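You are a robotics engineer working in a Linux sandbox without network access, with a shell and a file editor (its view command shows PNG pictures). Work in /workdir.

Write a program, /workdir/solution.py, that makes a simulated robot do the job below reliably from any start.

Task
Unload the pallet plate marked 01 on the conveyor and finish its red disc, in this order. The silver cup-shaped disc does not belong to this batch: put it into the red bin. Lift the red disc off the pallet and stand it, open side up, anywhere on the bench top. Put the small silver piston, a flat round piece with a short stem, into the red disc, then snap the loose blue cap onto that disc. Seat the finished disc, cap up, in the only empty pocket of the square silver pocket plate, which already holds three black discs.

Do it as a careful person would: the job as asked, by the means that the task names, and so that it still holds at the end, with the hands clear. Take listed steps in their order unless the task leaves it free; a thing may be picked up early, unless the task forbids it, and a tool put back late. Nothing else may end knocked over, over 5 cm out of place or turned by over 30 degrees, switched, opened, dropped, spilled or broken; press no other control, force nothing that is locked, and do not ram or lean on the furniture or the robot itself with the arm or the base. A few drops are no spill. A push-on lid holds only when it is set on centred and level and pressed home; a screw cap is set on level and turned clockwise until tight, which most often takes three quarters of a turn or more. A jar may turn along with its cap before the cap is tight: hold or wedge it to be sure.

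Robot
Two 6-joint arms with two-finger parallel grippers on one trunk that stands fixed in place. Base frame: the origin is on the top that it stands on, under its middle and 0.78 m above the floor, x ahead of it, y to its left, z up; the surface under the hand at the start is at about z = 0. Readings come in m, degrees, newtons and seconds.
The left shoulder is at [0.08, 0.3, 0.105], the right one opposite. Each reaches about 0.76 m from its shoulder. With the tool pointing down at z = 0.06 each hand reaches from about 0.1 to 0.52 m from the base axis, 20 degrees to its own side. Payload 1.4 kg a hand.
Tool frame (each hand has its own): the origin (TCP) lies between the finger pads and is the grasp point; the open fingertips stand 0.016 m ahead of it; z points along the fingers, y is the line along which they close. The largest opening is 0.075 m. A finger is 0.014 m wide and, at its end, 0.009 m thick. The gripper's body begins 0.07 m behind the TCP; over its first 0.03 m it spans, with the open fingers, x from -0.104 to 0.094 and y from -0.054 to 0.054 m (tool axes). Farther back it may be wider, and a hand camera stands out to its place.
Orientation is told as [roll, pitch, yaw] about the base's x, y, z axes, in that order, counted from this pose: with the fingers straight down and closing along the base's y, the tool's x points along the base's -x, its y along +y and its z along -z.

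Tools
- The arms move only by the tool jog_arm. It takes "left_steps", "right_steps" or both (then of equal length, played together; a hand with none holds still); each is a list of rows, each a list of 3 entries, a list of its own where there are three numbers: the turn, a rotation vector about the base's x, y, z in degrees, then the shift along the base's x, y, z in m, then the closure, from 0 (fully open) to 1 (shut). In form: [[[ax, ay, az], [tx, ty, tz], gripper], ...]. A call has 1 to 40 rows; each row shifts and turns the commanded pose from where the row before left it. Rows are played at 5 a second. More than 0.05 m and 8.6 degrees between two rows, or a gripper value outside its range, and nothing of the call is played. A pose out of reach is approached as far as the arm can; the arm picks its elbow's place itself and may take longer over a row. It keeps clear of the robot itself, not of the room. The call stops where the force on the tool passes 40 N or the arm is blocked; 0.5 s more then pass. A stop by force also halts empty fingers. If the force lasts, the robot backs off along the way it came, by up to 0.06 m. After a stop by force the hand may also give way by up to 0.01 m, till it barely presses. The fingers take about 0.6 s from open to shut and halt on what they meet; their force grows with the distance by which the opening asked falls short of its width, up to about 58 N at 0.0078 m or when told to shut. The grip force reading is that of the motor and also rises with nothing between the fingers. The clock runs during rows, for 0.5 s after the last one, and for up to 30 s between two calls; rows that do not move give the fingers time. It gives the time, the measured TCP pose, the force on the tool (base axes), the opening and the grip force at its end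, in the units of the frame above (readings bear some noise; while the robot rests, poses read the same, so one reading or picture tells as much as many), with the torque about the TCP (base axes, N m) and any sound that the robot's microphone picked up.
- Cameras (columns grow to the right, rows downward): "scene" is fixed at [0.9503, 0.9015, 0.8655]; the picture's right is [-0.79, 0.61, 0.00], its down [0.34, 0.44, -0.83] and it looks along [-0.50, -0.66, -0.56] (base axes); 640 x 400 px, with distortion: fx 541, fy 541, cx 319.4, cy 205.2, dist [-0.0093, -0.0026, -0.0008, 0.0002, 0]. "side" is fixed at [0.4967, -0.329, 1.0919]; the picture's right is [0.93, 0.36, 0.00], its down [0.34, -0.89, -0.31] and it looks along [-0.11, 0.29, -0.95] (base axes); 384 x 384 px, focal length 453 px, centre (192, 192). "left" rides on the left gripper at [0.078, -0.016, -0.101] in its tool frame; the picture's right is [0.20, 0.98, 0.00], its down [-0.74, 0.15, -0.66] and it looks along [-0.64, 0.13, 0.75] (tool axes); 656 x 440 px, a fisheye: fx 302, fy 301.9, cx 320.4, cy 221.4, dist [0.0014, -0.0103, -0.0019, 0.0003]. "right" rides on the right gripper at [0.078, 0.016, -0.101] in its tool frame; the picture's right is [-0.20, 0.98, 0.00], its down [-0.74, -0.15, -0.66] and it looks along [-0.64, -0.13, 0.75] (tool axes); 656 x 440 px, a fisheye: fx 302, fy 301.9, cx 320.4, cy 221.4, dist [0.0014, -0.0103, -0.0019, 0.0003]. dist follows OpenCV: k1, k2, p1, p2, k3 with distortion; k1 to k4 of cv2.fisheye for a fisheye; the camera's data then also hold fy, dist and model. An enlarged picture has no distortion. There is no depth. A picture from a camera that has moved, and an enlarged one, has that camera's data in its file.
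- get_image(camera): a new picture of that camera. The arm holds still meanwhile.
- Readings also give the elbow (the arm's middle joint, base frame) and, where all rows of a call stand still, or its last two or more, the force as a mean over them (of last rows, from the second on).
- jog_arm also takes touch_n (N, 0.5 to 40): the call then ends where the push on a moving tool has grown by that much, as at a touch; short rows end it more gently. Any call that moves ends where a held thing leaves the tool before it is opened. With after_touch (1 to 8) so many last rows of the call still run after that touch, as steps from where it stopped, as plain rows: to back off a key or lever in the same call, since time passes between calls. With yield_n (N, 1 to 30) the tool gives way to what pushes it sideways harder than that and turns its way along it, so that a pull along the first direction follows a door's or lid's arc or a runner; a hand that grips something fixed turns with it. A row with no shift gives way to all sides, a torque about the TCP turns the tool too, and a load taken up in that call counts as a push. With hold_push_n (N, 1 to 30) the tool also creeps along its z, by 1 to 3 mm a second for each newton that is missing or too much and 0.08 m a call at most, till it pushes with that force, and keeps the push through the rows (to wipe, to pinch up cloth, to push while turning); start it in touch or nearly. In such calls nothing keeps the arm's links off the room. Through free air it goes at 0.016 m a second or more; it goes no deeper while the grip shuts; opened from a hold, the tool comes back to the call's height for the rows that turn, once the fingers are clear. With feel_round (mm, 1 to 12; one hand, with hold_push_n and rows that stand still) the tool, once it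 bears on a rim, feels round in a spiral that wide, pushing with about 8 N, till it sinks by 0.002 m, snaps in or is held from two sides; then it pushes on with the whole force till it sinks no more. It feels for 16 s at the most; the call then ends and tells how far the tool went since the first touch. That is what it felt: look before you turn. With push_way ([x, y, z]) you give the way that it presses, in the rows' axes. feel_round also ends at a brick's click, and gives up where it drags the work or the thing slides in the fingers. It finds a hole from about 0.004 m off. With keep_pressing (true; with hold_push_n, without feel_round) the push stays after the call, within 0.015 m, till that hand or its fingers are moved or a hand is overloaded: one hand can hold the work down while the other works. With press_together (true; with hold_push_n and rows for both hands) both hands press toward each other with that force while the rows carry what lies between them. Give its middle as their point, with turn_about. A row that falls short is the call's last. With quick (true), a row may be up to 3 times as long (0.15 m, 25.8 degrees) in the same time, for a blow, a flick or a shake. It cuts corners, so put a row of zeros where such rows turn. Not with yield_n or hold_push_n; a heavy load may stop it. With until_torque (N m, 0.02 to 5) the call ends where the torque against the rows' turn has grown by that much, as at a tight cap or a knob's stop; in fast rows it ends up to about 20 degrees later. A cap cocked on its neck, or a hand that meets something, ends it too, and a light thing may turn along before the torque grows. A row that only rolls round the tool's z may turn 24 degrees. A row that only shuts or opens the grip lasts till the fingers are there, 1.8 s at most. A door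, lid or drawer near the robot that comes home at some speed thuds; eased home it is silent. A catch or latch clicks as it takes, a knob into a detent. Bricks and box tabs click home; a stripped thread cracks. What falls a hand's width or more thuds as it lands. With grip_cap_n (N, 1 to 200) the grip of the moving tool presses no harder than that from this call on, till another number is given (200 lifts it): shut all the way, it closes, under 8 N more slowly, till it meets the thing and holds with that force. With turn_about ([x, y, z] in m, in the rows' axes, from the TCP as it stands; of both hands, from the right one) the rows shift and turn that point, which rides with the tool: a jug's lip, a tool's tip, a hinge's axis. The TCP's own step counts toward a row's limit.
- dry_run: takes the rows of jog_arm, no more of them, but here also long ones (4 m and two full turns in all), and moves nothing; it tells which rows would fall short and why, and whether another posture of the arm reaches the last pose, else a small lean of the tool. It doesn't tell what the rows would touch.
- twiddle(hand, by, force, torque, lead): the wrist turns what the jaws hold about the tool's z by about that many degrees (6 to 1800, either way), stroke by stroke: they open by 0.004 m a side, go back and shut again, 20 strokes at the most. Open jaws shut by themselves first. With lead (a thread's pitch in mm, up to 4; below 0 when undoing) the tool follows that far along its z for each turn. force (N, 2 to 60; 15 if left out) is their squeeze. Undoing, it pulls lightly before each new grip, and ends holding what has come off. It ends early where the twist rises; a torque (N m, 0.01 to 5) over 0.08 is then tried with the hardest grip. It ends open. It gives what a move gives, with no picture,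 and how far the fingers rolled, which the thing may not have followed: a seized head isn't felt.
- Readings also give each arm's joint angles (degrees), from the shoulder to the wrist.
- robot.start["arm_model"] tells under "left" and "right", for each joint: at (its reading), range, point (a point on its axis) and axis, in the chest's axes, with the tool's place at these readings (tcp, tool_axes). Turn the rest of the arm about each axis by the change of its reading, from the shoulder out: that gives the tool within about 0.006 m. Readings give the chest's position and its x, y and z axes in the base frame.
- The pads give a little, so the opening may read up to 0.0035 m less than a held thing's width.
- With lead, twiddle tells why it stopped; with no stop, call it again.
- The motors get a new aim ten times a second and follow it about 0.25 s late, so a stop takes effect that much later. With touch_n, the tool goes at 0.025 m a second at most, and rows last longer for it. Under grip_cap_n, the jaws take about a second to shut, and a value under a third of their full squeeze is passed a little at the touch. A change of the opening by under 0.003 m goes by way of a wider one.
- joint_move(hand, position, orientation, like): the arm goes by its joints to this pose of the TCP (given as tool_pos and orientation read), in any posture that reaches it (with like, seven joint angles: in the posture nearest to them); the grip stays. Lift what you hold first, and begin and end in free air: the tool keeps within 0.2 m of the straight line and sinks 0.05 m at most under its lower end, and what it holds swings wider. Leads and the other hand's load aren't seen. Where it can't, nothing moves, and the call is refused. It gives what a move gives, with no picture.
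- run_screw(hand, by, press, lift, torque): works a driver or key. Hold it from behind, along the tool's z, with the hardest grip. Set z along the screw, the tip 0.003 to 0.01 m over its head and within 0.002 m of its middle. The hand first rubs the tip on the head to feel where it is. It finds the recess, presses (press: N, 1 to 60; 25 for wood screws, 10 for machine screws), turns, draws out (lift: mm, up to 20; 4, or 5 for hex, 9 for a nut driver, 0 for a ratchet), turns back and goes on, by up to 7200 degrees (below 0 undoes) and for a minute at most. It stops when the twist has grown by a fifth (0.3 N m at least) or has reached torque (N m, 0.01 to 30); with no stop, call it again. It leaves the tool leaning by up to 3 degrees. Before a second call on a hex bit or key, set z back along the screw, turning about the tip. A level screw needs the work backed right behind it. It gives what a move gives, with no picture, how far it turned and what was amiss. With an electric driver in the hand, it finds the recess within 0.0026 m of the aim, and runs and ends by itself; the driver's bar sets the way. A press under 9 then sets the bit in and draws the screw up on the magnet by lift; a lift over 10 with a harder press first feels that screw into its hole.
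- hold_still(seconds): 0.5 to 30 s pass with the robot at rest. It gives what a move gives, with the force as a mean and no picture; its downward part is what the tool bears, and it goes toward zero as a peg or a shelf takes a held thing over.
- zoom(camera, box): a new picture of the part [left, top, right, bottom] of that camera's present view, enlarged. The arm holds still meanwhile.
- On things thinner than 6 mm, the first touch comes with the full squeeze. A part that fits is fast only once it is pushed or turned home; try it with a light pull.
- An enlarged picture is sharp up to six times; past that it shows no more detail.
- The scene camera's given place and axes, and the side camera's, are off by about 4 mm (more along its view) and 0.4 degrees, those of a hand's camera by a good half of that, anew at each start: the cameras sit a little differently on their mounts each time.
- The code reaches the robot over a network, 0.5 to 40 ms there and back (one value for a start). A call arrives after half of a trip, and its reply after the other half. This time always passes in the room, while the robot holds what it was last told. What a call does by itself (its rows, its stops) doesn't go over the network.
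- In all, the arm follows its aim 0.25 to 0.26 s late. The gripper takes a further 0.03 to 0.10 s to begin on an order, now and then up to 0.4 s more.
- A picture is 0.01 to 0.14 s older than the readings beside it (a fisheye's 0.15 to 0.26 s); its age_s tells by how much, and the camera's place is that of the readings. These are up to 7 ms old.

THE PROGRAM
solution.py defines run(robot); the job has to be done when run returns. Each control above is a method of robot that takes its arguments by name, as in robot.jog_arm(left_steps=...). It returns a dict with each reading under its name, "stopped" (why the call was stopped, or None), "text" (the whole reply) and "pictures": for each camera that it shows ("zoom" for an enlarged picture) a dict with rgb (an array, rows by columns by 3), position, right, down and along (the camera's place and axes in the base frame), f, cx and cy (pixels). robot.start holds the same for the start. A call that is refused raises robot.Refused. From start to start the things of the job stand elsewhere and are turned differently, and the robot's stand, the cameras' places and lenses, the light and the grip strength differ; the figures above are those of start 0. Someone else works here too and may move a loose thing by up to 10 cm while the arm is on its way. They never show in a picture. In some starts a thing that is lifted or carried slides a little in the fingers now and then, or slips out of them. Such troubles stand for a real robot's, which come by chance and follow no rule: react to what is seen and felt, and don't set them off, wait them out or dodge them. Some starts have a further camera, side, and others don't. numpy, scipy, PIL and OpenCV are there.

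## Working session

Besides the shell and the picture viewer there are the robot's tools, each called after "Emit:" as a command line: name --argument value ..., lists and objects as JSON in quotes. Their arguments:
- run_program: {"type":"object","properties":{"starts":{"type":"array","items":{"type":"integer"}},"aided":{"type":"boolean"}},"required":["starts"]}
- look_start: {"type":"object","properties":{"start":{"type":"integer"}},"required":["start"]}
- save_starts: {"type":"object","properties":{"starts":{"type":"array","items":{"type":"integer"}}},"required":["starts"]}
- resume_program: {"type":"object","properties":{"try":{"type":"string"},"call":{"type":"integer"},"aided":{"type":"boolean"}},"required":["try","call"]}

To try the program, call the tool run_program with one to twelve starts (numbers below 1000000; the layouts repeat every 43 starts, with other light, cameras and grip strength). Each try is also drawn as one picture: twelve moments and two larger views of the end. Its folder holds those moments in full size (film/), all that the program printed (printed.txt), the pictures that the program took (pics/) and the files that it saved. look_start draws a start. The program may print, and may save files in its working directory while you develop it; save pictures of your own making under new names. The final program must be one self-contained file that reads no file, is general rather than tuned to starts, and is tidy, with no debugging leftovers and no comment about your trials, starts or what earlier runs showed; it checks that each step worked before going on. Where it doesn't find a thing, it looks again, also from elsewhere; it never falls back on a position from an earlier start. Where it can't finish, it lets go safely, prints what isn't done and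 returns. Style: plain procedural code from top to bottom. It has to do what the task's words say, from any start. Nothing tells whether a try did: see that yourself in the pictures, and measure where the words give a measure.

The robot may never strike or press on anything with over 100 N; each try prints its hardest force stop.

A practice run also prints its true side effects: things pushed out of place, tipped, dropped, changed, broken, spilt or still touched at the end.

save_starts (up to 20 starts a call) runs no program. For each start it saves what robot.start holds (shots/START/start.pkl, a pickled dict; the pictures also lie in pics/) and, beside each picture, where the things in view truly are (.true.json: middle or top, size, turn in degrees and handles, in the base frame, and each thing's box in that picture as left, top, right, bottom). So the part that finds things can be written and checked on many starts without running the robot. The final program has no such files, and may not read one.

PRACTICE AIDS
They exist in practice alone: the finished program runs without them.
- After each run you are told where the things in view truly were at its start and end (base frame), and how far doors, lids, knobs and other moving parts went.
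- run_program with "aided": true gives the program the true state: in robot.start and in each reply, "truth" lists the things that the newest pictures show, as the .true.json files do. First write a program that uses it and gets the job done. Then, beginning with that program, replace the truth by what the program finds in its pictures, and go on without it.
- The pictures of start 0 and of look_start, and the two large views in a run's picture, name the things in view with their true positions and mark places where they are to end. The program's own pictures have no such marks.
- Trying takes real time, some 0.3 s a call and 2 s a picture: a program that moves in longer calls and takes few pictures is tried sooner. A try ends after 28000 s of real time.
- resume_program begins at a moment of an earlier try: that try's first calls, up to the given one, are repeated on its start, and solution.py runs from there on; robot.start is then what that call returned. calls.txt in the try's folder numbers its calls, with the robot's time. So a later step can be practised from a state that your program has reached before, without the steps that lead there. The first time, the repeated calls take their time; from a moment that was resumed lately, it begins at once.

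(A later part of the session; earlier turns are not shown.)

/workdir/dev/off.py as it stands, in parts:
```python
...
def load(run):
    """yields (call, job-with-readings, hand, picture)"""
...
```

```bash
cd /workdir && cat src/p7_steps.py src/p9_job.py
```

```text
# -------------------------------------------------------------------- steps

def discard_silver_disc(job):
    """put the silver disc into the red bin"""
    if not job.pallet and not find_pallet(job) or "bin" not in job.places and not search(job, ["bin"]):
        return False
    hands = [hand for hand in HANDS if apart(job.places["bin"], arm_base(job, hand)) < 0.55] or HANDS
    name = "silver disc on the pallet" if "silver disc on the pallet" in job.places else "silver disc"
    if name not in job.places and find(job, "bin", DISC_GRIP, hands) and shows_filled(job.views[-1], job.places["bin"]):
        return True
    plan = find(job, name, DISC_GRIP, hands) or name in job.places and find(job, name, DISC_GRIP)
    if not plan or not take(job, plan, name, DISC_GRIP) or plan.hand not in hands:
        return False
    hand = plan.hand
    plan = find(job, "bin", DISC_GRIP, [hand], tilts=range(plan.tilt - 20, plan.tilt + 21, 5))
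    if not plan or not gripping(job):
        return False
    axes = plan.axes[0]
    for _ in range(3):
        middle = job.places["bin"]
        if not travel(job, hand, hover_over(middle, axes), axes):
            return False
        move(job, hand, tcp_over(middle, axes, 0.07), axes, step=0.015)
        if confirm(job, wide_view(job, hand), "bin", middle) and apart(job.places["bin"], middle) < 0.02:
            break
        if apart(job.places["bin"], middle) < 0.05:
            job.places["bin"] = (job.places["bin"] + middle) / 2
    else:
        return False
    if not gripping(job):
        return False
    lower(job, hand, 0.046, force=6, step=0.004, clear=0.035)
    release(job, 0.004)
    back_out(job, hand)
    return shows_filled(wide_view(job, hand), job.places["bin"])


def stand_red_disc(job):
    """stand the red disc on the bench"""
    name = "red disc on the pallet" if "red disc on the pallet" in job.places else "red disc"
    return onto_bench(job, name, ["piston", "cap", "pocket"])


def sunk(job):
    """How far the held part's foot is below the red disc's rim."""
    return job.places["red disc"][2] + 0.025 - held_pose(job)[0][2]


def tip_piston_in(job, axis):
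    """Dip the piston's near edge into the bore, draw it against the near wall and level it about that edge.

    The edge is kept at one depth throughout: leaning on the rim would swing the piston in the fingers.
    """
    hand, rim = job.held.hand, job.places["red disc"] + 0.025 * UP
    ahead = facing(pose(job, hand)[1])
    side = np.cross(UP, ahead)
    if not carry_to(job, rim + 0.006 * ahead + 0.007 * UP, axis, 0.0008):
        say('BUMP', 'hook')
        return
    for count, (turn, draw) in enumerate(LEVELLING):
        foot, axis = held_pose(job)
        edge = foot - 0.0145 * np.cross(side, axis)
        down = np.clip(0.8 * (edge[2] - rim[2] + 0.0042), -0.002, 0.002 if count else 0.005)
        row = np.radians(turn) * side, -MM * draw * ahead - down * UP
        play(job, {hand: [row]}, turn_about=(edge - pose(job, hand)[0]).tolist())
    say('levelled', held_pose(job)[0] - rim, lean(held_pose(job)[1]))
    if sunk(job) < 0.008:
        lower(job, hand, 0.009 - sunk(job))
    job.places["red disc"] += (held_pose(job)[0] - rim) * FLAT


def leave_bore(job, hand):
    """Loosen the grip and tell whether the piston slid down. Open fingers would wedge in the bore, so they leave it shut."""
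    squeeze(job, hand, 0.011)
    squeeze(job, hand, 0)
    say('opened', opening(job, hand))
    if opening(job, hand) > 0.003:
        return False
    job.held = None
    raise_by(job, hand, 0.028)
    back_out(job, hand)
    return True


def piston_inside(job):
    """Whether the last close view of the red disc shows its far wall red down to where a grey floor begins."""
    view, foot = job.close, job.places["red disc"]
    rim = max(redness(view, foot, [17.5], [25], range(0, 360, 20)), redness(view, foot, [20], [8, 12], range(140, 221, 20)))
    wall = redness(view, foot, [15], range(14, 18), range(-30, 31, 10))
    floor = redness(view, foot, [9, 10, 11], [11], [-80, -70, -60, -50, 50, 60, 70, 80])
    say('inside', rim, wall, floor)
    tru('piston', 'disc')
    return floor < 0.45 * rim < wall


def inspect_red_disc(job):
    return find(job, "red disc", PISTON_GRIP, tilts=SMALL_TILTS)


def insert_piston(job):
    """put the piston into the red disc"""
    if "piston" not in job.places or "red disc" not in job.places:
        if not inspect_red_disc(job):
            return False
        if piston_inside(job):
            return True
    if not fetch(job, "piston", PISTON_GRIP, "red disc", MIDDLE_TILTS) or not bring(job, "red disc"):
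        return False
    hand, axis = job.held.hand, tipped_axis(job)
    for deep_enough in (0.0058, 0.0045, 0.003, 0.003, 0.003):
        if not line_up(job, "red disc", 0.048 * UP, 0.002, looks=1, axis=axis):
            return False
        tip_piston_in(job, axis)
        if not holding(job):
            return False
        say("tip_piston_in", 'sunk', sunk(job) * 1e3)
        tru('piston', 'disc')
        if sunk(job) > deep_enough and leave_bore(job, hand):
            return inspect_red_disc(job) and piston_inside(job)
        raise_by(job, hand, 0.012, step=0.002)
    return False


def set_cap_on(job):
    """Lay the loose cap on the red disc, centred and level, with a first light push."""
    if not fetch(job, "cap", CAP_GRIP, "red disc", SMALL_TILTS) or not bring(job, "red disc"):
        return False
    if not piston_inside(job):
        job.done.remove(insert_piston)
        return False
    job.places["covered disc"] = job.places["red disc"]
    if not line_up(job, "covered disc", 0.04 * UP, 0.002, looks=1):
        return False
    line_up(job, "covered disc", 0.028 * UP, 0.0006)
    if not holding(job):
        return False
    hand = job.held.hand
    job.snapped = False
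    lower(job, hand, 0.012, clear=0.002)
    press(job, hand, 8)
    say('cap sunk', sunk(job) * 1e3, job.snapped)
    tru('piston', 'cap')
    release(job)
    del job.places["red disc"]
    return True


def centre_cap(job, hand, axes):
    """Cap and disc are equally wide, so a light pinch of both from two sides brings the cap to the middle."""
    for twist in (-40, 40):
        turned = rotation(np.radians(twist) * UP) @ axes
        set_opening(job, hand, DISC_GRIP.opening)
        settle(job, hand, tcp_over(job.places["covered disc"], turned, 0.04), turned, 0.002)
        lower(job, hand, 0.025, force=8, step=0.004, clear=0.02)
        squeeze(job, hand, 0, grip_cap_n=10)
        squeeze(job, hand, DISC_GRIP.opening)
        raise_by(job, hand, 0.035)
        measure(job, hand, "covered disc", job.places["covered disc"])


def press_cap_home(job, hand, axes, force):
    """Push on the middle of the cap with shut fingers."""
    squeeze(job, hand, 0)
    settle(job, hand, tcp_over(job.places["covered disc"] + 0.004 * facing(axes), axes, 0.037), axes, 0.0015)
    lower(job, hand, 0.014, clear=0.004)
    press(job, hand, force)
    say('pressed', job.snapped)
    tru('piston', 'cap')
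    raise_by(job, hand, 0.003, step=0.001)
    raise_by(job, hand, 0.03)


def snap_cap(job):
    """snap the loose cap onto the red disc"""
    if "covered disc" not in job.places and "red disc" not in job.places and not search(job, ["covered disc"]):
        return False
    if "red disc" in job.places:
        if not set_cap_on(job):
            return False
        hand = job.busy
        axes = pose(job, hand)[1]
    else:
        plan = find(job, "covered disc", DISC_GRIP, tilts=SMALL_TILTS)
        if not plan:
            return False
        hand, axes = plan.hand, plan.axes[0]
    for force in (15, 20, 30):
        if job.snapped or measure(job, hand, "covered disc", job.places["covered disc"]) is None:
            break
        view, foot = job.close, job.places["covered disc"]
        if redness(view, foot, [17.5], [25], range(-90, 91, 20)) > 0.5 * redness(view, foot, [20], [8, 12], range(140, 221, 20)):
            job.places["red disc"] = job.places.pop("covered disc")
            return False
        if force > 15 or locate(view, "finished disc", foot, reach=3, depth=0.03).fit < 0.8:
            say('centre cap')
            centre_cap(job, hand, axes)
        press_cap_home(job, hand, axes, force)
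    done = job.snapped and measure(job, hand, "finished disc", job.places["covered disc"]) is not None
    tru('piston', 'disc', 'cap')
    back_out(job, hand)
    return done


def tip_disc_in(job, axis):
    """Dip the disc's near edge into the pocket, draw it against the near wall, and slide it down that wall."""
    hand, floor = job.held.hand, job.places["pocket"]
    ahead = facing(pose(job, hand)[1])
    goal = floor + 0.0045 * ahead + 0.015 * UP
    if not carry_to(job, goal, axis):
        # The pallet overhangs the deepest pockets: go down short of it, then in as far as it lets the hand.
        say('BUMP overhang')
        shift(job, hand, -0.008 * ahead, step=0.002)
        carry_to(job, goal - 0.011 * ahead + 0.002 * UP, axis)
        shift(job, hand, goal - held_pose(job)[0], step=0.001, touch_n=8)
        shift(job, hand, -0.002 * ahead, step=0.001)
    for _ in range(3):
        foot = held_pose(job)[0]
        lower(job, hand, 0.011, clear=0.004)
        say('lowered', foot - floor, held_pose(job)[0] - floor)
        if held_pose(job)[0][2] < foot[2] - 0.002:
            break
        shift(job, hand, -0.003 * ahead, step=0.001)
    beyond = np.clip((foot - floor) @ ahead, 0, 0.0045)
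    shift(job, hand, -(beyond + 0.006) * ahead + 0.0005 * UP, step=0.001)
    shift(job, hand, 0.0005 * ahead - 0.01 * UP, step=0.001, touch_n=9)
    shift(job, hand, -0.004 * ahead, step=0.001)
    say('in pocket', held_pose(job)[0] - floor, beyond * 1e3)


def seat_disc(job):
    """seat the finished disc in the empty pocket"""
    if "finished disc" not in job.places and not onto_bench(job, "finished disc", ["pocket"]):
        return False
    if not find(job, "pocket", DISC_GRIP) or not fetch(job, "finished disc", FINISHED_GRIP, "pocket") or not bring(job, "pocket"):
        return False
    hand, axis = job.held.hand, tipped_axis(job)
    if not line_up(job, "pocket", 0.037 * axis, 0.003, axis=axis):
        return False
    tip_disc_in(job, axis)
    (pos, axes), floor = pose(job, hand), job.places["pocket"]
    if not holding(job) or held_pose(job)[0][2] > floor[2] + 0.011:
        shun(job, hand, floor, axes)
        return False
    release(job, 0.004)
    seated = measure(job, hand, "seated disc", floor, reach=8) is not None
    back_out(job, hand)
    seated = seated or measure(job, hand, "seated disc", floor, reach=8) is not None
    tru('piston', 'disc', 'cap')
    if not seated and job.failures.count(seat_disc) < TRIES - 1:
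        set_opening(job, hand, FINISHED_GRIP.opening)
        if settle(job, hand, pos + 0.035 * UP, axes, 0.002) and settle(job, hand, pos + 0.003 * UP, axes, 0.002):
            shut_on(job, hand, "finished disc", floor + 0.005 * UP, FINISHED_GRIP, tilt_of(axes))
        raise_by(job, hand, 0.035)
    return seated


def new_job(robot):
    start = robot.start
    job = SimpleNamespace(
        robot=robot, readings=dict(start), arms=start["arm_model"], chest=np.array(start["chest position"]),
        offset={}, doubt={}, calibrations=dict.fromkeys(HANDS, 0), closure={},
        mount={}, camera_shift={}, shift_votes={}, lens={}, views=[], close=None,
        places={}, sighted={}, tipped={}, given_up=[], shunned=[],
        pallet=None, held=None, busy=None, snapped=False, done=[], failures=[])
    for hand in HANDS:
        job.offset[hand], job.doubt[hand], job.closure[hand] = np.zeros(7), np.diag(OFFSET_SPREAD ** 2), 0.0
        pos, axes = read_pose(start, hand)
        eye, eye_axes = camera_pose(start["pictures"][hand])
        job.mount[hand] = (eye - pos) @ axes, axes.T @ eye_axes
        job.camera_shift[hand], job.shift_votes[hand] = STILL, np.zeros(len(CAMERA_SHIFTS))
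        job.lens[hand] = make_view(job, hand, start["pictures"][hand])
    return job


def free_hands(job):
    """Set down what is still held, and lift both hands clear."""
    if gripping(job):
        put_down(job, ["red disc"])
    if gripping(job):
        lower(job, job.held.hand, held_pose(job)[0][2] + 0.01, step=0.004)
        release(job)
    for hand in HANDS:
        back_out(job, hand)


def run(robot):
    job = new_job(robot)
    search(job, ["red disc on the pallet", "bin", "pocket", "cap", "piston"], least=2)
    steps = [discard_silver_disc, stand_red_disc, insert_piston, snap_cap, seat_disc]
    while len(job.done) < len(steps):
        step = next(step for step in steps if step not in job.done)
        say('=====', step.__name__)
        if step(job):
            job.done.append(step)
            continue
        free_hands(job)
        job.failures.append(step)
        if job.failures.count(step) == TRIES:
            break
        print("Trying again:", step.__doc__)
    for hand in HANDS:
        park(job, hand)
    for step in steps:
        if step not in job.done:
            print("Not done:", step.__doc__)
```

```bash
cd /workdir && ls runs/060_start148/pics | sed -n 1,200p | tr '\n' ' '; echo; cat dev/ov.py | head -40; grep -n -i "cap" runs/060_start148/out.txt | sed -n 1,60p | cut -c1-220
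```

```text
000_left.json 000_left.png 000_right.json 000_right.png 000_scene.json 000_scene.png 000_side.json 000_side.png 002_left.json 002_left.png 003_zoom.json 003_zoom.png 004_zoom.json 004_zoom.png 005_zoom.json 005_zoom.png 007_right.json 007_right.png 009_left.json 009_left.png 010_zoom.json 010_zoom.png 011_right.json 011_right.png 013_zoom.json 013_zoom.png 014_zoom.json 014_zoom.png 019_left.json 019_left.png 020_zoom.json 020_zoom.png 023_zoom.json 023_zoom.png 028_right.json 028_right.png 030_zoom.json 030_zoom.png 031_zoom.json 031_zoom.png 034_zoom.json 034_zoom.png 046_right.json 046_right.png 050_right.json 050_right.png 056_right.json 056_right.png 060_right.json 060_right.png 061_zoom.json 061_zoom.png 065_zoom.json 065_zoom.png 077_right.json 077_right.png 080_zoom.json 080_zoom.png 091_zoom.json 091_zoom.png 098_right.json 098_right.png 099_zoom.json 099_zoom.png 105_zoom.json 105_zoom.png 119_right.json 119_right.png 120_zoom.json 120_zoom.png 122_zoom.json 122_zoom.png 149_right.json 149_right.png 150_zoom.json 150_zoom.png 156_right.json 156_right.png 157_zoom.json 157_zoom.png 162_zoom.json 162_zoom.png 178_right.json 178_right.png 179_zoom.json 179_zoom.png 181_left.json 181_left.png 182_zoom.json 182_zoom.png 184_zoom.json 184_zoom.png 185_right.json 185_right.png 190_right.json 190_right.png 191_zoom.json 191_zoom.png 197_zoom.json 197_zoom.png 210_right.json 210_right.png 211_zoom.json 211_zoom.png 216_zoom.json 216_zoom.png 220_zoom.json 220_zoom.png 222_zoom.json 222_zoom.png 224_zoom.json 224_zoom.png 230_zoom.json 230_zoom.png 240_zoom.json 240_zoom.png 248_zoom.json 248_zoom.png 254_zoom.json 254_zoom.png 262_zoom.json 262_zoom.png 269_zoom.json 269_zoom.png 275_zoom.json 275_zoom.png 287_right.json 287_right.png 288_zoom.json 288_zoom.png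 290_zoom.json 290_zoom.png 298_zoom.json 298_zoom.png 305_zoom.json 305_zoom.png 311_zoom.json 311_zoom.png 320_zoom.json 320_zoom.png 326_zoom.json 326_zoom.png 334_zoom.json 334_zoom.png 345_right.json 345_right.png 346_zoom.json 346_zoom.png 348_zoom.json 348_zoom.png 356_zoom.json 356_zoom.png 364_zoom.json 364_zoom.png 370_zoom.json 370_zoom.png 378_zoom.json 378_zoom.png 384_zoom.json 384_zoom.png 391_zoom.json 391_zoom.png 402_right.json 402_right.png 403_zoom.json 403_zoom.png 406_zoom.json 406_zoom.png 415_zoom.json 415_zoom.png 421_zoom.json 421_zoom.png 428_zoom.json 428_zoom.png 436_zoom.json 436_zoom.png 444_zoom.json 444_zoom.png 451_zoom.json 451_zoom.png 462_right.json 462_right.png 463_zoom.json 463_zoom.png 465_zoom.json 465_zoom.png 474_zoom.json 474_zoom.png 481_zoom.json 481_zoom.png 488_zoom.json 488_zoom.png 496_zoom.json 496_zoom.png 503_zoom.json 503_zoom.png 509_zoom.json 509_zoom.png 
# overlay of a run's pictures: python dev/ov.py RUN [first last] [cols] [scale]
import sys
exec(open('/workdir/dev/off.py').read())
run=sys.argv[1]; run=run if '/' in run else sorted(glob.glob('/workdir/runs/'+run+'*'))[0]
sel=sys.argv[2] if len(sys.argv)>2 else '0-9999'
want=set()
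for p in sel.split(','):
    a=p.split('-'); want|=set(range(int(a[0]),int(a[-1])+1))
cols=int(sys.argv[3]) if len(sys.argv)>3 else 4; sc=float(sys.argv[4]) if len(sys.argv)>4 else .5
L,EX=pickle.load(open(run+'/log.pkl','rb'))
files=[f for f in sorted(glob.glob(run+'/pics/*.png')) if not os.path.basename(f).startswith('000_')]
ims=[];i=0
for n,(name,k,r) in enumerate(L):
    if name in('get_image','zoom'):
        f=files[i]; i+=1
        if n not in want: continue
        im=cv2.imread(f); txt=f'{n} {k["camera"]}'
        for c,tag,e in EX:
            if c==n and tag=='fit':
                for p in e['px']: cv2.circle(im,(int(p[0]*8),int(p[1]*8)),10,(0,255,0),-1,cv2.LINE_AA,3)
                txt+=f' {e["label"][:12]} {e["fit"]:.2f}'
        if k['camera'] in HANDS: im=np.ascontiguousarray(im[::-1,::-1])
        cv2.putText(im,txt,(5,24),0,.8,(0,0,0),4); cv2.putText(im,txt,(5,24),0,.8,(0,255,255),2)
        ims.append(im)
tile(ims,cols,'a.png',sc); print(len(ims))
1:0 inject {'red disc': 40, 'cap': 15, 'finished disc': 13}
7:3 confirm left cap None [(0.21, [400.0, 4.0, 40.0])]
8:4    fit l cap 1.0 [417.1, -5.9, 27.5] ax [0.6, 0.4] d [16.6, -10.0, -12.1] err [4, 0, 0] 0
13:6 confirm right cap None []
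18:8 confirm left cap None [(0.7, [422.0, -13.0, 15.0])]
19:9    fit l cap 0.987 [414.4, -4.7, 25.0] ax [0.6, -0.3] d [-7.8, 8.3, 10.1] err [1, 1, -2] 0
25:11 confirm right cap None [(0.97, [261.0, -206.0, 2.0]), (0.28, [392.0, -9.0, 36.0])]
26:12    fit r cap 0.922 [262.1, -205.4, 0.6] ax [-0.8, 1.0] d [0.7, 0.7, -1.0] err [12, -6, 1] 0
101:125 ===== snap_cap
103:129 confirm right cap [257.5, -199.7, 0.0] [(0.89, [244.0, -195.0, -4.0])]
104:130    fit r cap 0.961 [242.9, -194.9, -2.6] ax [1.9, 1.0] d [-0.8, -0.1, 1.6] err [-7, 4, -3] 0
107:135    fit r cap 1.0 [247.4, -191.7, -1.2] ax [0.6, 0.8] d [-0.3, 0.5, -0.4] err [-3, 7, -1] 0
111:143 gripped cap 0.039 [1.8, 0.0, 19.5]
114:147 DROPPED cap [204.7, -77.3, 120.3]
118:150 LOST cap 0.034
119:150 ===== snap_cap
120:152 confirm left cap None [(0.29, [405.0, 0.0, 35.0]), (0.0, [246.0, -139.0, 0.0])]
121:153    fit l cap 1.0 [419.8, -8.4, 25.1] ax [0.5, 0.4] d [14.8, -8.7, -10.2] err [7, -2, -2] 0
122:154    fit l cap 0.987 [245.2, -146.0, -1.6] ax [0.3, 0.8] d [-0.5, -7.4, -1.6] err [5, -4, -2] 0
125:160 confirm right cap [247.5, -144.5, -1.4] [(0.91, [238.0, -134.0, -3.0])]
126:161    fit r cap 0.974 [236.4, -134.7, -0.7] ax [1.0, 0.5] d [-1.1, -0.3, 2.6] err [-4, 7, -1] 0
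129:166    fit r cap 1.0 [237.5, -131.5, -0.6] ax [0.5, 0.5] d [-1.2, 1.8, -0.4] err [-2, 11, -1] 0
133:173 gripped cap 0.039 [1.8, -0.0, 19.0]
140:183    fit r held cap 1.0 [222.5, 0.3, 37.5] ax [-0.3, 0.4] d [0.4, 0.3, -2.2] err [-4, 11, -1] 1
144:187    fit r held cap 1.0 [220.1, 0.5, 29.2] ax [-0.2, 0.5] d [-0.2, -0.3, 0.4] err [-5, 12, 0] 1
148:189    fit r held cap 1.0 [219.3, 0.2, 28.4] ax [-0.1, 0.6] d [-0.0, -0.0, -0.0] err [-6, 11, -1] 1
152:191    fit r held cap 1.0 [219.0, 0.4, 28.2] ax [-0.1, 0.6] d [0.0, -0.0, 0.0] err [-6, 11, -1] 1
157:193 cap sunk 7.329 False
158:193    TRUE [('piston', [0.225, -0.011, 0.013], 0), ('cap', [0.225, -0.011, 0.025], 0), ('cap', [0.413, -0.006, 0.031], 0)]
163:202    TRUE [('piston', [0.225, -0.011, 0.013], 0), ('cap', [0.225, -0.01, 0.025], 0), ('cap', [0.413, -0.006, 0.031], 0)]
166:205 centre cap
173:222    TRUE [('piston', [0.225, -0.008, 0.012], 0), ('cap', [0.226, -0.008, 0.025], 0), ('cap', [0.413, -0.006, 0.031], 0)]
176:225 centre cap
183:242    TRUE [('piston', [0.226, -0.005, 0.012], 0), ('cap', [0.227, -0.005, 0.025], 0), ('cap', [0.413, -0.006, 0.031], 0)]
184:244    TRUE [('disc', [0.352, -0.322, 0.016], 0), ('disc', [0.227, -0.004, 0.013], 0), ('piston', [0.227, -0.004, 0.013], 0), ('cap', [0.227, -0.004, 0.025], 0), ('cap', [0.413, -0.006, 0.031], 0)]
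185:245 ===== snap_cap
195:255    TRUE [('piston', [0.227, -0.004, 0.013], 0), ('cap', [0.227, -0.003, 0.025], 0), ('cap', [0.413, -0.006, 0.031], 0)]
198:258 centre cap
205:275    TRUE [('piston', [0.227, -0.002, 0.012], 0), ('cap', [0.228, -0.001, 0.025], 0), ('cap', [0.413, -0.006, 0.031], 0)]
208:278 centre cap
215:295    TRUE [('piston', [0.229, 0.0, 0.012], 0), ('cap', [0.229, 0.001, 0.025], 0), ('cap', [0.413, -0.006, 0.031], 0)]
216:297    TRUE [('disc', [0.352, -0.322, 0.016], 0), ('disc', [0.229, 0.001, 0.013], 0), ('piston', [0.229, 0.001, 0.013], 0), ('cap', [0.229, 0.001, 0.025], 0), ('cap', [0.413, -0.006, 0.031], 0)]
217:298 ===== snap_cap
227:309    TRUE [('piston', [0.23, 0.002, 0.013], 0), ('cap', [0.23, 0.002, 0.025], 0), ('cap', [0.413, -0.006, 0.031], 0)]
230:312 centre cap
237:329    TRUE [('piston', [0.231, 0.004, 0.012], 0), ('cap', [0.231, 0.005, 0.025], 0), ('cap', [0.413, -0.006, 0.031], 0)]
240:332 centre cap
247:349    TRUE [('piston', [0.232, 0.008, 0.012], 0), ('cap', [0.232, 0.008, 0.025], 0), ('cap', [0.413, -0.006, 0.031], 0)]
248:351    TRUE [('disc', [0.352, -0.322, 0.016], 0), ('disc', [0.232, 0.009, 0.013], 0), ('piston', [0.232, 0.009, 0.013], 0), ('cap', [0.232, 0.009, 0.025], 0), ('cap', [0.413, -0.006, 0.031], 0)]
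249:352 ===== snap_cap
259:364    TRUE [('piston', [0.233, 0.009, 0.013], 0), ('cap', [0.233, 0.01, 0.025], 0), ('cap', [0.413, -0.006, 0.031], 0)]
262:367 centre cap
269:384    TRUE [('piston', [0.233, 0.011, 0.012], 0), ('cap', [0.233, 0.011, 0.025], 0), ('cap', [0.413, -0.006, 0.031], 0)]
272:387 centre cap
279:405    TRUE [('piston', [0.234, 0.013, 0.012], 0), ('cap', [0.234, 0.014, 0.025], 0), ('cap', [0.413, -0.006, 0.031], 0)]
280:407    TRUE [('disc', [0.352, -0.322, 0.016], 0), ('disc', [0.235, 0.014, 0.013], 0), ('piston', [0.235, 0.014, 0.013], 0), ('cap', [0.235, 0.014, 0.025], 0), ('cap', [0.413, -0.006, 0.031], 0)]
281:408 ===== snap_cap
291:420    TRUE [('piston', [0.235, 0.015, 0.013], 0), ('cap', [0.235, 0.015, 0.025], 0), ('cap', [0.413, -0.006, 0.031], 0)]
294:423 centre cap
301:441    TRUE [('piston', [0.238, 0.018, 0.012], 0), ('cap', [0.238, 0.019, 0.025], 0), ('cap', [0.413, -0.006, 0.031], 0)]
```

```bash
cd /workdir && python dev/ov.py 060_start148 129-135,160-166,183-205 4 0.5; grep -n "TRUE.*cap" runs/060_start15[1-3]/out.txt | head -12 | cut -c1-200
```

```text
12
runs/060_start151/out.txt:132:168    TRUE [('piston', [0.225, -0.011, 0.013], 0), ('cap', [0.225, -0.011, 0.025], 0), ('cap', [0.451, 0.073, 0.031], 0)]
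runs/060_start151/out.txt:135:171    TRUE [('disc', [0.36, -0.274, 0.016], 0), ('disc', [0.225, -0.011, 0.013], 0), ('piston', [0.225, -0.011, 0.013], 0), ('cap', [0.225, -0.011, 0.025], 0), ('cap', [
runs/060_start151/out.txt:202:246    TRUE [('disc', [0.36, -0.274, 0.016], 0), ('disc', [0.384, 0.074, 0.021], 0), ('piston', [0.384, 0.074, 0.021], 0), ('cap', [0.384, 0.074, 0.033], 0), ('cap', [0.4
runs/060_start152/out.txt:171:206    TRUE [('piston', [0.228, -0.038, 0.013], 0), ('cap', [0.228, -0.038, 0.025], 0), ('cap', [0.413, 0.026, 0.031], 0)]
runs/060_start152/out.txt:174:209    TRUE [('disc', [0.308, -0.407, 0.016], 0), ('disc', [0.228, -0.038, 0.013], 0), ('piston', [0.228, -0.038, 0.013], 0), ('cap', [0.228, -0.038, 0.025], 0), ('cap', 
runs/060_start152/out.txt:212:248    TRUE [('disc', [0.308, -0.407, 0.016], 0), ('disc', [0.346, 0.027, 0.021], 0), ('piston', [0.346, 0.027, 0.021], 0), ('cap', [0.346, 0.027, 0.033], 0), ('cap', [0.
runs/060_start153/out.txt:210:260    TRUE [('piston', [0.256, -0.087, 0.013], 0), ('cap', [0.256, -0.087, 0.025], 0), ('cap', [0.529, 0.073, 0.031], 0)]
runs/060_start153/out.txt:213:263    TRUE [('disc', [0.341, -0.268, 0.016], 0), ('disc', [0.256, -0.087, 0.013], 0), ('piston', [0.256, -0.087, 0.013], 0), ('cap', [0.256, -0.087, 0.025], 0), ('cap', 
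runs/060_start153/out.txt:251:307    TRUE [('disc', [0.341, -0.268, 0.016], 0), ('disc', [0.462, 0.073, 0.021], 0), ('piston', [0.462, 0.073, 0.021], 0), ('cap', [0.462, 0.073, 0.033], 0), ('cap', [0.
```

View /workdir/tmp/a.png

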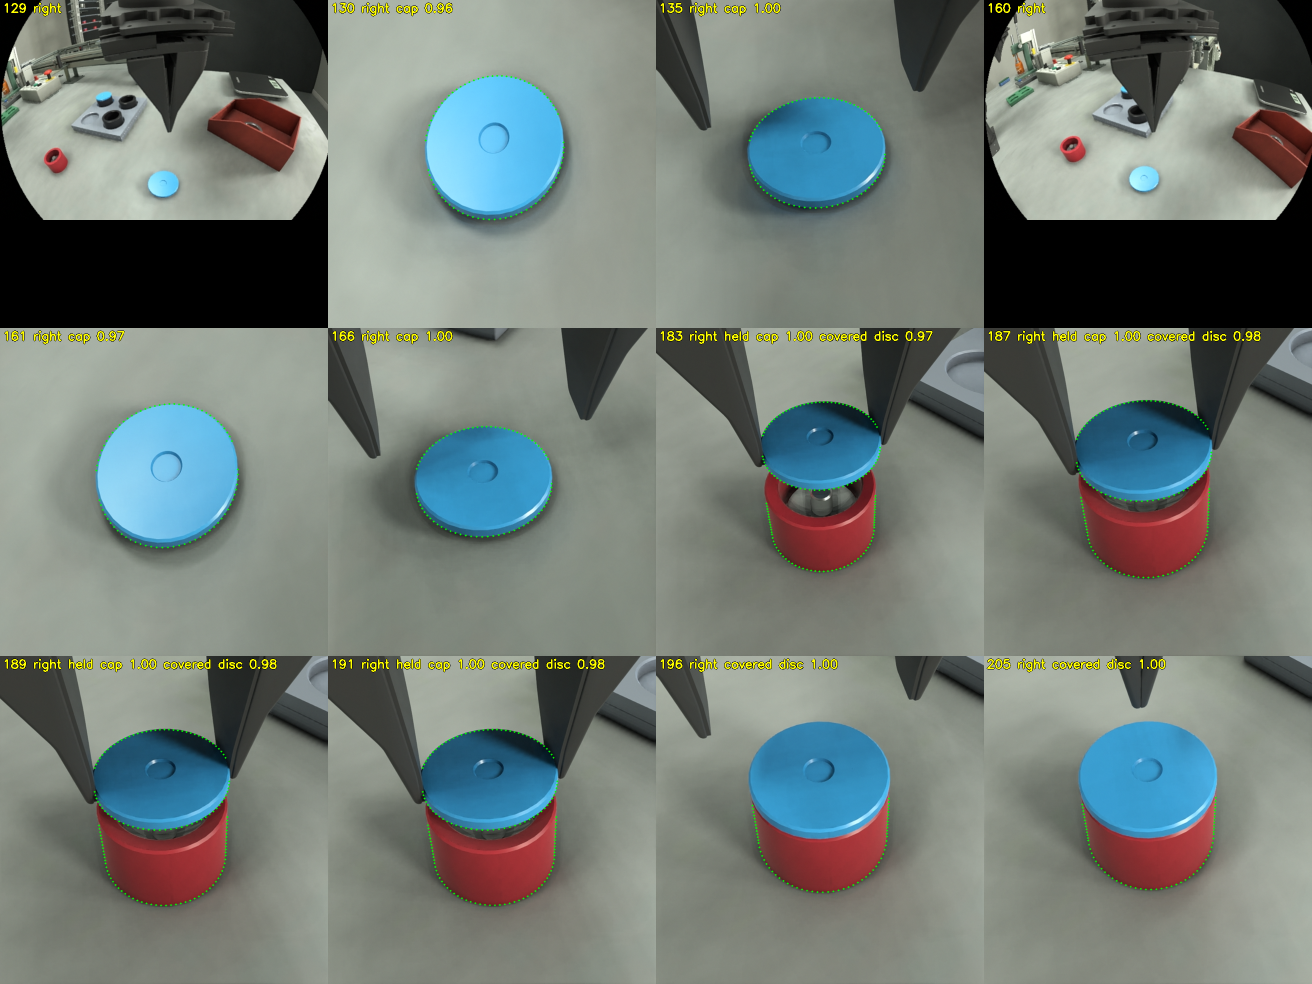

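```bash
cd /workdir && cat > tmp/snd.py <<'E'
import pickle,sys,glob
run=sorted(glob.glob('/workdir/runs/'+sys.argv[1]+'*'))[0]
L,EX=pickle.load(open(run+'/log.pkl','rb'))
a,b=int(sys.argv[2]),int(sys.argv[3])
for n,(name,k,r) in enumerate(L):
    if a<=n<=b and name=='jog_arm':
        t=r.get('text','')
        print(n,{x:y for x,y in k.items() if 'steps' not in x},r.get('stopped'),[ (x,r[x]) for x in r if 'sound' in x], r.get('right_tool_pos'), r.get('right_force'), r.get('right_gripper_width'))
E
python tmp/snd.py 060_start148 186 204; grep -n "snapped\|sound" src/*.py | cut -c1-200; sed -n 150,166p runs/060_start148/out.txt | cut -c1-200; ls runs/060_start148
```

```text
186 {'touch_n': 14} None [] [0.2278, -0.0021, 0.0542] [0.4, 1.6, -0.1] 0.0388
188 {'touch_n': 14} None [] [0.227, -0.0019, 0.0541] [1.1, 2.7, 0.5] 0.0388
190 {'touch_n': 14} None [] [0.2268, -0.0016, 0.054] [0.7, -1.5, 0.3] 0.0388
192 {'touch_n': 6} stopped in row 10 (right hand): the force on the tool changed by as much as was asked; the commanded pose now lies on the row's line, as far along as the tool got [] [0.2268, -0.0021, 0.0477] [-1.2, -2.1, 0.0] 0.0388
193 {'hold_push_n': 8, 'push_way': [0, 0, -1]} None [] [0.2264, -0.0016, 0.0438] [1.9, -0.8, 10.9] 0.0388
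194 {} None [] [0.2264, -0.002, 0.0412] [-0.1, -0.1, 2.1] 0.0516
195 {} None [] [0.2267, -0.0007, 0.0743] [1.1, 2.1, -1.0] 0.0516
197 {} None [] [0.2267, -0.0015, 0.0748] [-0.2, 0.6, -1.3] 0.0003
198 {'touch_n': 14} None [] [0.2285, 0.0011, 0.061] [-1.4, -0.4, 1.2] 0.0003
199 {'touch_n': 14} None [] [0.2288, 0.0009, 0.0601] [-1.7, -2.3, -0.3] 0.0003
200 {'touch_n': 14} None [] [0.2294, 0.0035, 0.0594] [0.5, 1.8, -0.6] 0.0003
201 {'touch_n': 6} stopped in row 14 (right hand): the force on the tool changed by as much as was asked; the commanded pose now lies on the row's line, as far along as the tool got [] [0.2295, 0.003, 0.0519] [1.2, 2.8, 4.2] 0.0003
202 {'hold_push_n': 15, 'push_way': [0, 0, -1]} None [] [0.2298, 0.0031, 0.0502] [0.1, -0.5, 16.7] 0.0003
203 {} None [] [0.2295, 0.0041, 0.0507] [0.4, -0.4, 12.4] 0.0003
204 {} None [] [0.2301, 0.003, 0.0748] [0.9, 1.1, -1.7] 0.0003
src/p1_move.py:128:        job.snapped |= "snap" in reply["text"]
src/p7_steps.py:140:    job.snapped = False
src/p7_steps.py:143:    say('cap sunk', sunk(job) * 1e3, job.snapped)
src/p7_steps.py:169:    say('pressed', job.snapped)
src/p7_steps.py:190:        if job.snapped or measure(job, hand, "covered disc", job.places["covered disc"]) is None:
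src/p7_steps.py:200:    done = job.snapped and measure(job, hand, "finished disc", job.places["covered disc"]) is not None
src/p9_job.py:10:        pallet=None, held=None, busy=None, snapped=False, done=[], failures=[])
189      -> [218.3, -0.4, 0.0] offset [0.0, 0.7, 0.0, 0.2, 0.9, -1.4, 5.0]
189 line up [0.6, -0.4, 28.2] lean 0.194
191    fit r held cap 1.0 [219.0, 0.4, 28.2] ax [-0.1, 0.6] d [0.0, -0.0, 0.0] err [-6, 11, -1] 1
191    fit r covered disc 0.984 [218.3, -0.3, -0.1] ax [0.2, 0.0] d [0.0, 0.1, -0.1] err [-7, 11, 0] 0
191      -> [218.4, -0.3, -0.1] offset [0.0, 0.7, 0.0, 0.2, 0.9, -1.4, 5.0]
191 line up [0.4, -0.2, 28.2] lean 0.157
192       # stopped in row 10 (right hand): the force on the tool changed by as much as was asked; the commanded pose now lies on the row's line, as far along as the tool got
193 cap sunk 7.329 False
193    TRUE [('piston', [0.225, -0.011, 0.013], 0), ('cap', [0.225, -0.011, 0.025], 0), ('cap', [0.413, -0.006, 0.031], 0)]
196    fit r covered disc 1.0 [219.2, 0.0, 0.6] ax [0.1, -0.1] d [0.8, 0.3, 0.7] err [-6, 11, 1] 0
196      -> [219.0, -0.3, 0.2] offset [0.0, 0.7, 0.0, 0.2, 0.9, -1.3, 5.0]
201       # stopped in row 14 (right hand): the force on the tool changed by as much as was asked; the commanded pose now lies on the row's line, as far along as the tool got
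202 pressed False
202    TRUE [('piston', [0.225, -0.011, 0.013], 0), ('cap', [0.225, -0.01, 0.025], 0), ('cap', [0.413, -0.006, 0.031], 0)]
205    fit r covered disc 1.0 [220.2, 0.2, -0.2] ax [0.2, 0.1] d [1.2, 0.5, -0.4] err [-5, 10, 0] 0
205      -> [220.3, 0.3, -0.1] offset [0.0, 0.7, 0.0, 0.2, 0.9, -1.3, 5.0]
205 centre cap
calls.txt
film
film.png
log.pkl
out.txt
pics
printed.txt
solution.py
```

```bash
cd /workdir && cat src/p1_move.py; cat tmp/drop.py
```

```text
# ---------------------------------------------------------------- geometry

def unit(v):
    return v / np.maximum(np.linalg.norm(v, axis=-1, keepdims=True), 1e-12)


def rotation(vector):
    return cv2.Rodrigues(np.asarray(vector, float))[0]


def turn_between(start, end):
    """The rotation vector that takes the axes start to the axes end."""
    return Rotation.from_matrix(end @ start.T).as_rotvec()


def tool_axes(yaw, tilt, roll=0.0):
    """Axes of a hand that faces yaw, its fingers tilted forward from straight down."""
    turn = Rotation.from_euler("xyz", [roll, -tilt, yaw], degrees=True)
    return turn.as_matrix() @ np.diag([-1.0, 1.0, -1.0])


def heading(yaw):
    return np.array([np.cos(np.radians(yaw)), np.sin(np.radians(yaw)), 0.0])


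def bearing(vector):
    return np.degrees(np.arctan2(vector[1], vector[0]))


def apart(a, b):
    """Level distance between two places."""
    return np.linalg.norm((np.asarray(a) - b) * FLAT, axis=-1)


def lean(axis):
    """Degrees between an axis and the vertical."""
    return np.degrees(np.arccos(np.clip(axis[2], -1, 1)))


def across(axis):
    """Two directions square to an axis and to each other."""
    first = unit(np.cross(axis, np.eye(3)[np.abs(axis).argmin()]))
    return first, np.cross(axis, first)


# -------------------------------------------------------------- kinematics

def arm_base(job, hand):
    return np.array(job.arms[hand]["point"][0]) * FLAT


def forward(job, hand, joints):
    """The TCP's place and axes at these joint angles, and each joint's point and axis."""
    arm = job.arms[hand]
    turn, origin, points, axes = np.eye(3), job.chest.copy(), [], []
    for i in TURNING_JOINTS:
        axis, point = unit(np.array(arm["axis"][i])), np.array(arm["point"][i])
        points.append(turn @ point + origin)
        axes.append(turn @ axis)
        step = rotation(axis * np.radians(joints[i] - arm["at"][i]))
        origin = origin + turn @ (point - step @ point)
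        turn = turn @ step
    return turn @ arm["tcp"] + origin, turn @ np.array(arm["tool_axes"]).T, np.array(points), np.array(axes)


def inverse(job, hand, pos, axes):
    """The joint angles that give this pose, near enough, and the degrees they keep from their limits."""
    arm, base = job.arms[hand], arm_base(job, hand)
    points, hinge, finger = np.array(arm["point"]), np.array(arm["axis"][6]), axes[:, 2]
    points[5] = points[6] + hinge * ((points[5] - points[6]) @ hinge)
    wrist = pos + axes @ arm["tool_axes"] @ (points[5] - arm["tcp"]) - job.chest - base
    out, side = heading(bearing(wrist)), heading(bearing(wrist) + 90)
    # In the arm's plane, as complex numbers whose angle grows downward.
    plane = heading(-OUTWARD[hand] * arm["at"][0]) - 1j * UP
    shoulder, upper, fore, last = np.diff([base, *points[[1, 3, 4, 5]]], axis=0) @ plane
    dip = np.angle(finger @ (out - 1j * UP))
    target = wrist @ (out - 1j * UP) - shoulder - abs(last) * np.exp(1j * dip)
    bend = np.arccos(np.clip((abs(target) ** 2 - abs(upper) ** 2 - abs(fore) ** 2) / (2 * abs(upper * fore)), -1, 1))
    lift = np.angle(target / (abs(upper) + abs(fore) * np.exp(1j * bend)))
    pitches = np.degrees([lift, bend, dip - lift - bend] - np.angle([upper, fore / upper, last / fore]))
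    knuckle = unit(np.cross(finger, side))
    joints = np.array(arm["at"]) * [0, 1, 0, 1, 1, 0, 0] + [0, 0, 0, 0, 0, 90, 0]
    joints[[1, 3, 4]] += pitches
    joints[[0, 5, 6]] += OUTWARD[hand] * np.array([-bearing(wrist), np.degrees(np.arcsin(finger @ side)),
                                                   bearing(np.array([np.cross(knuckle, finger), -knuckle]) @ axes[:, 1])])
    low, high = np.array(arm["range"]).T + job.offset[hand]
    return joints, min(np.minimum(joints - low, high - joints)[TURNING_JOINTS].min(), np.degrees(bend) - 8)


def corrected(job, hand, joints, pos, axes, sign=1):
    """Where a frame that rides on the hand truly is, given where it is read; with sign -1, the other way round."""
    old_pos, old_axes = forward(job, hand, joints)[:2]
    new_pos, new_axes = forward(job, hand, joints + sign * job.offset[hand])[:2]
    turn = new_axes @ old_axes.T
    return new_pos + turn @ (pos - old_pos), turn @ axes


def read_pose(readings, hand):
    roll, pitch, yaw = readings[hand + "_orientation"]
    return np.array(readings[hand + "_tool_pos"]), tool_axes(yaw, -pitch, roll)


def joint_angles(job, hand):
    return np.array(job.readings[hand + "_joint angles"])


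def pose(job, hand):
    return corrected(job, hand, joint_angles(job, hand), *read_pose(job.readings, hand))


def opening(job, hand):
    return job.readings[hand + "_gripper_width"]


# ------------------------------------------------------------------ motion

def play(job, rows, **options):
    """Play the (turn, shift) rows of each hand, with the closure that it was last given."""
    count = max(len(some) for some in rows.values())
    steps = {hand + "_steps": [[np.degrees(turn).tolist(), by.tolist(), job.closure[hand]]
                               for turn, by in some + [(STILL, STILL)] * (count - len(some))]
             for hand, some in rows.items()}
    for first in range(0, count, 40):
        reply = job.robot.jog_arm(**{key: some[first:first + 40] for key, some in steps.items()}, **options)
        job.readings.update(reply)
        job.snapped |= "snap" in reply["text"]
        if reply["stopped"]:
            break
    return reply


def shift(job, hand, by, turn=STILL, step=0.02, **options):
    """Move in a straight line from where the hand stands."""
    count = int(max(1, np.ceil(np.linalg.norm(by) / step), np.ceil(np.degrees(np.linalg.norm(turn)) / 4)))
    return play(job, {hand: [(turn / count, by / count)] * count + [(STILL, STILL)]}, **options)


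def as_read(job, hand, pos, axes):
    """What the readings will be when the hand truly is at this pose."""
    return corrected(job, hand, inverse(job, hand, pos, axes)[0], pos, axes, sign=-1)


def swing_rows(job, hand, pos, axes, step, start=None):
    """Rows that take a hand to a pose, in an arc round its arm's base."""
    base = arm_base(job, hand)
    start_pos, start_axes = as_read(job, hand, *start) if start else read_pose(job.readings, hand)
    end_pos, end_axes = as_read(job, hand, pos, axes)
    swing = UP * np.radians(bearing(end_pos - base) - bearing(start_pos - base))
    stretch = rotation(-swing) @ (end_pos - base) - (start_pos - base)
    twist = turn_between(start_axes, rotation(-swing) @ end_axes)
    length = np.hypot(np.linalg.norm(stretch), abs(swing[2]) * max(apart(start_pos, base), apart(end_pos, base)))
    count = int(max(length / step, np.degrees(abs(swing[2]) + np.linalg.norm(twist)) / max(7, 200 * step))) + 1
    path = [(rotation(swing * t) @ (start_pos - base + stretch * t), rotation(swing * t) @ rotation(twist * t))
            for t in np.linspace(0, 1, count + 1)]
    return [(turn_between(a[1], b[1]), b[0] - a[0]) for a, b in zip(path, path[1:])]


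def move(job, hand, pos, axes, step=0.03, **options):
    return play(job, {hand: swing_rows(job, hand, pos, axes, step) + [(STILL, STILL)]}, **options)


def ease(job, hand, pos, axes, step=0.01):
    """Move to a pose close to other things, and tell whether nothing was in the way."""
    return not move(job, hand, pos, axes, step, touch_n=GUARD_FORCE)["stopped"]


def settle(job, hand, pos, axes, tolerance=0.001):
    """Ease to a pose and work off what the soft joints leave over; tells whether nothing was in the way."""
    clear, left = ease(job, hand, pos, axes), np.inf
    for _ in range(5):
        at, now = pose(job, hand)
        before, left = left, np.linalg.norm((pos - at) * [1, 1, 0.5])
        if not clear or left < tolerance or left > max(0.003, 0.85 * before):
            break
        clear = not shift(job, hand, 0.65 * (pos - at), 0.5 * turn_between(now, axes), touch_n=GUARD_FORCE)["stopped"]
    return clear and left < 0.003 + tolerance


def lower(job, hand, by, force=6, step=0.001, clear=0.0):
    """Go straight down until the hand touches something, and tell whether it did.

    The joints' friction can feel like a touch, so a stop on the stretch that should be clear is tried again.
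    """
    start, axes = pose(job, hand)
    for more in (0, 2, 4):
        stopped = move(job, hand, start - by * UP, axes, step=step, touch_n=force + more)["stopped"]
        if not stopped or start[2] - pose(job, hand)[0][2] > clear:
            break
    return bool(stopped)


def raise_by(job, hand, by, step=0.006):
    pos, axes = pose(job, hand)
    move(job, hand, pos + by * UP, axes, step=step)


def set_opening(job, hand, width):
    """Give the fingers a new aim; they go there with the hand's next rows."""
    job.closure[hand] = float(np.clip(1 - width / FULL_OPENING, 0, 1))


def station(job, hand, yaw, reach=0.22, height=0.2, tilt=14):
    """A raised pose near the arm's base, facing outward."""
    return arm_base(job, hand) + reach * heading(yaw) + height * UP, tool_axes(yaw, tilt)


def squeeze(job, hand, width, **options):
    """Open or shut the fingers where they are."""
    set_opening(job, hand, width)
    play(job, {hand: [(STILL, STILL)] * 5}, **options)


def drawn_in(job, hand, pos, axes):
    """A pose near this one from which the arm can swing round clear of everything; loads are carried low."""
    base = arm_base(job, hand)
    height = 0.12 if job.held and job.held.hand == hand else np.clip(pos[2], 0.12, 0.24)
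    reach = np.clip(apart(pos, base), 0.2 + 0.002 * max(0, tilt_of(axes) - 15), 0.28)
    return base + unit((pos - base) * FLAT) * reach + height * UP, axes


def route_rows(job, hand, pos, axes, step=0.03):
    """Rows from where a hand hovers to a raised pose; a long way leads past the arm's base."""
    here = pose(job, hand)
    route = [(pos, axes)]
    if apart(here[0], pos) > 0.16:
        route = [drawn_in(job, hand, *here), drawn_in(job, hand, pos, axes)] + route
    return sum((swing_rows(job, hand, *end, step, start) for start, end in zip([None] + route, route)), []) + [(STILL, STILL)]


def parking(job, hand):
    return station(job, hand, 40 * OUTWARD[hand])


def park(job, hand):
    if np.linalg.norm(pose(job, hand)[0] - parking(job, hand)[0]) > 0.04:
        play(job, {hand: route_rows(job, hand, *parking(job, hand))})


def make_way(job, hand):
    park(job, "left" if hand == "right" else "right")


def travel(job, hand, pos, axes):
    """Take a hand to a raised pose, with the other one out of its way; if it meets anything, it draws back and says False."""
    job.busy = hand
    make_way(job, hand)
    stopped = play(job, {hand: route_rows(job, hand, pos, axes)})["stopped"] or ""
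    if "force" in stopped or "blocked" in stopped:
        move(job, hand, *drawn_in(job, hand, *pose(job, hand)), step=0.015)
        return False
    if np.linalg.norm(pose(job, hand)[0] - pos) > 0.006:
        move(job, hand, pos, axes)
    return True


_play, _inj = play, {}
def play(job, rows, **options):
    held = job.held
    if not _inj:
        st = job.robot.start
        rng = np.random.default_rng(int(st["left_tool_pos"][2] * 1e4) * 10007 + int(st["right_tool_pos"][2] * 1e4) * 101 + int(st["right_tool_pos"][0] * 1e4))
        for name in rng.choice(["silver disc", "red disc", "piston", "cap", "finished disc"], 3, replace=False):
            _inj[str(name)] = int(rng.integers(8, 42))
        say('inject', dict(_inj))
    if held and held.hand in rows and not options and _inj.get(held.name, -1) >= 0:
        some, k = rows[held.hand], _inj[held.name]
        if k < min(len(some), 38):
            _inj[held.name] = -1
            some = (some + [(STILL, STILL)] * 3)[:k + 3]
            steps = [[np.degrees(turn).tolist(), by.tolist(), 1.0 if i < k else 1 - (held.grip.width + 0.012) / 0.075] for i, (turn, by) in enumerate(some)]
            reply = job.robot.jog_arm(**{held.hand + "_steps": steps})
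            job.readings.update(reply)
            say('DROPPED', held.name, pose(job, held.hand)[0])
            reply["stopped"] = "the held thing left the tool"
            return reply
        _inj[held.name] = max(0, k - len(some))
    return _play(job, rows, **options)
```

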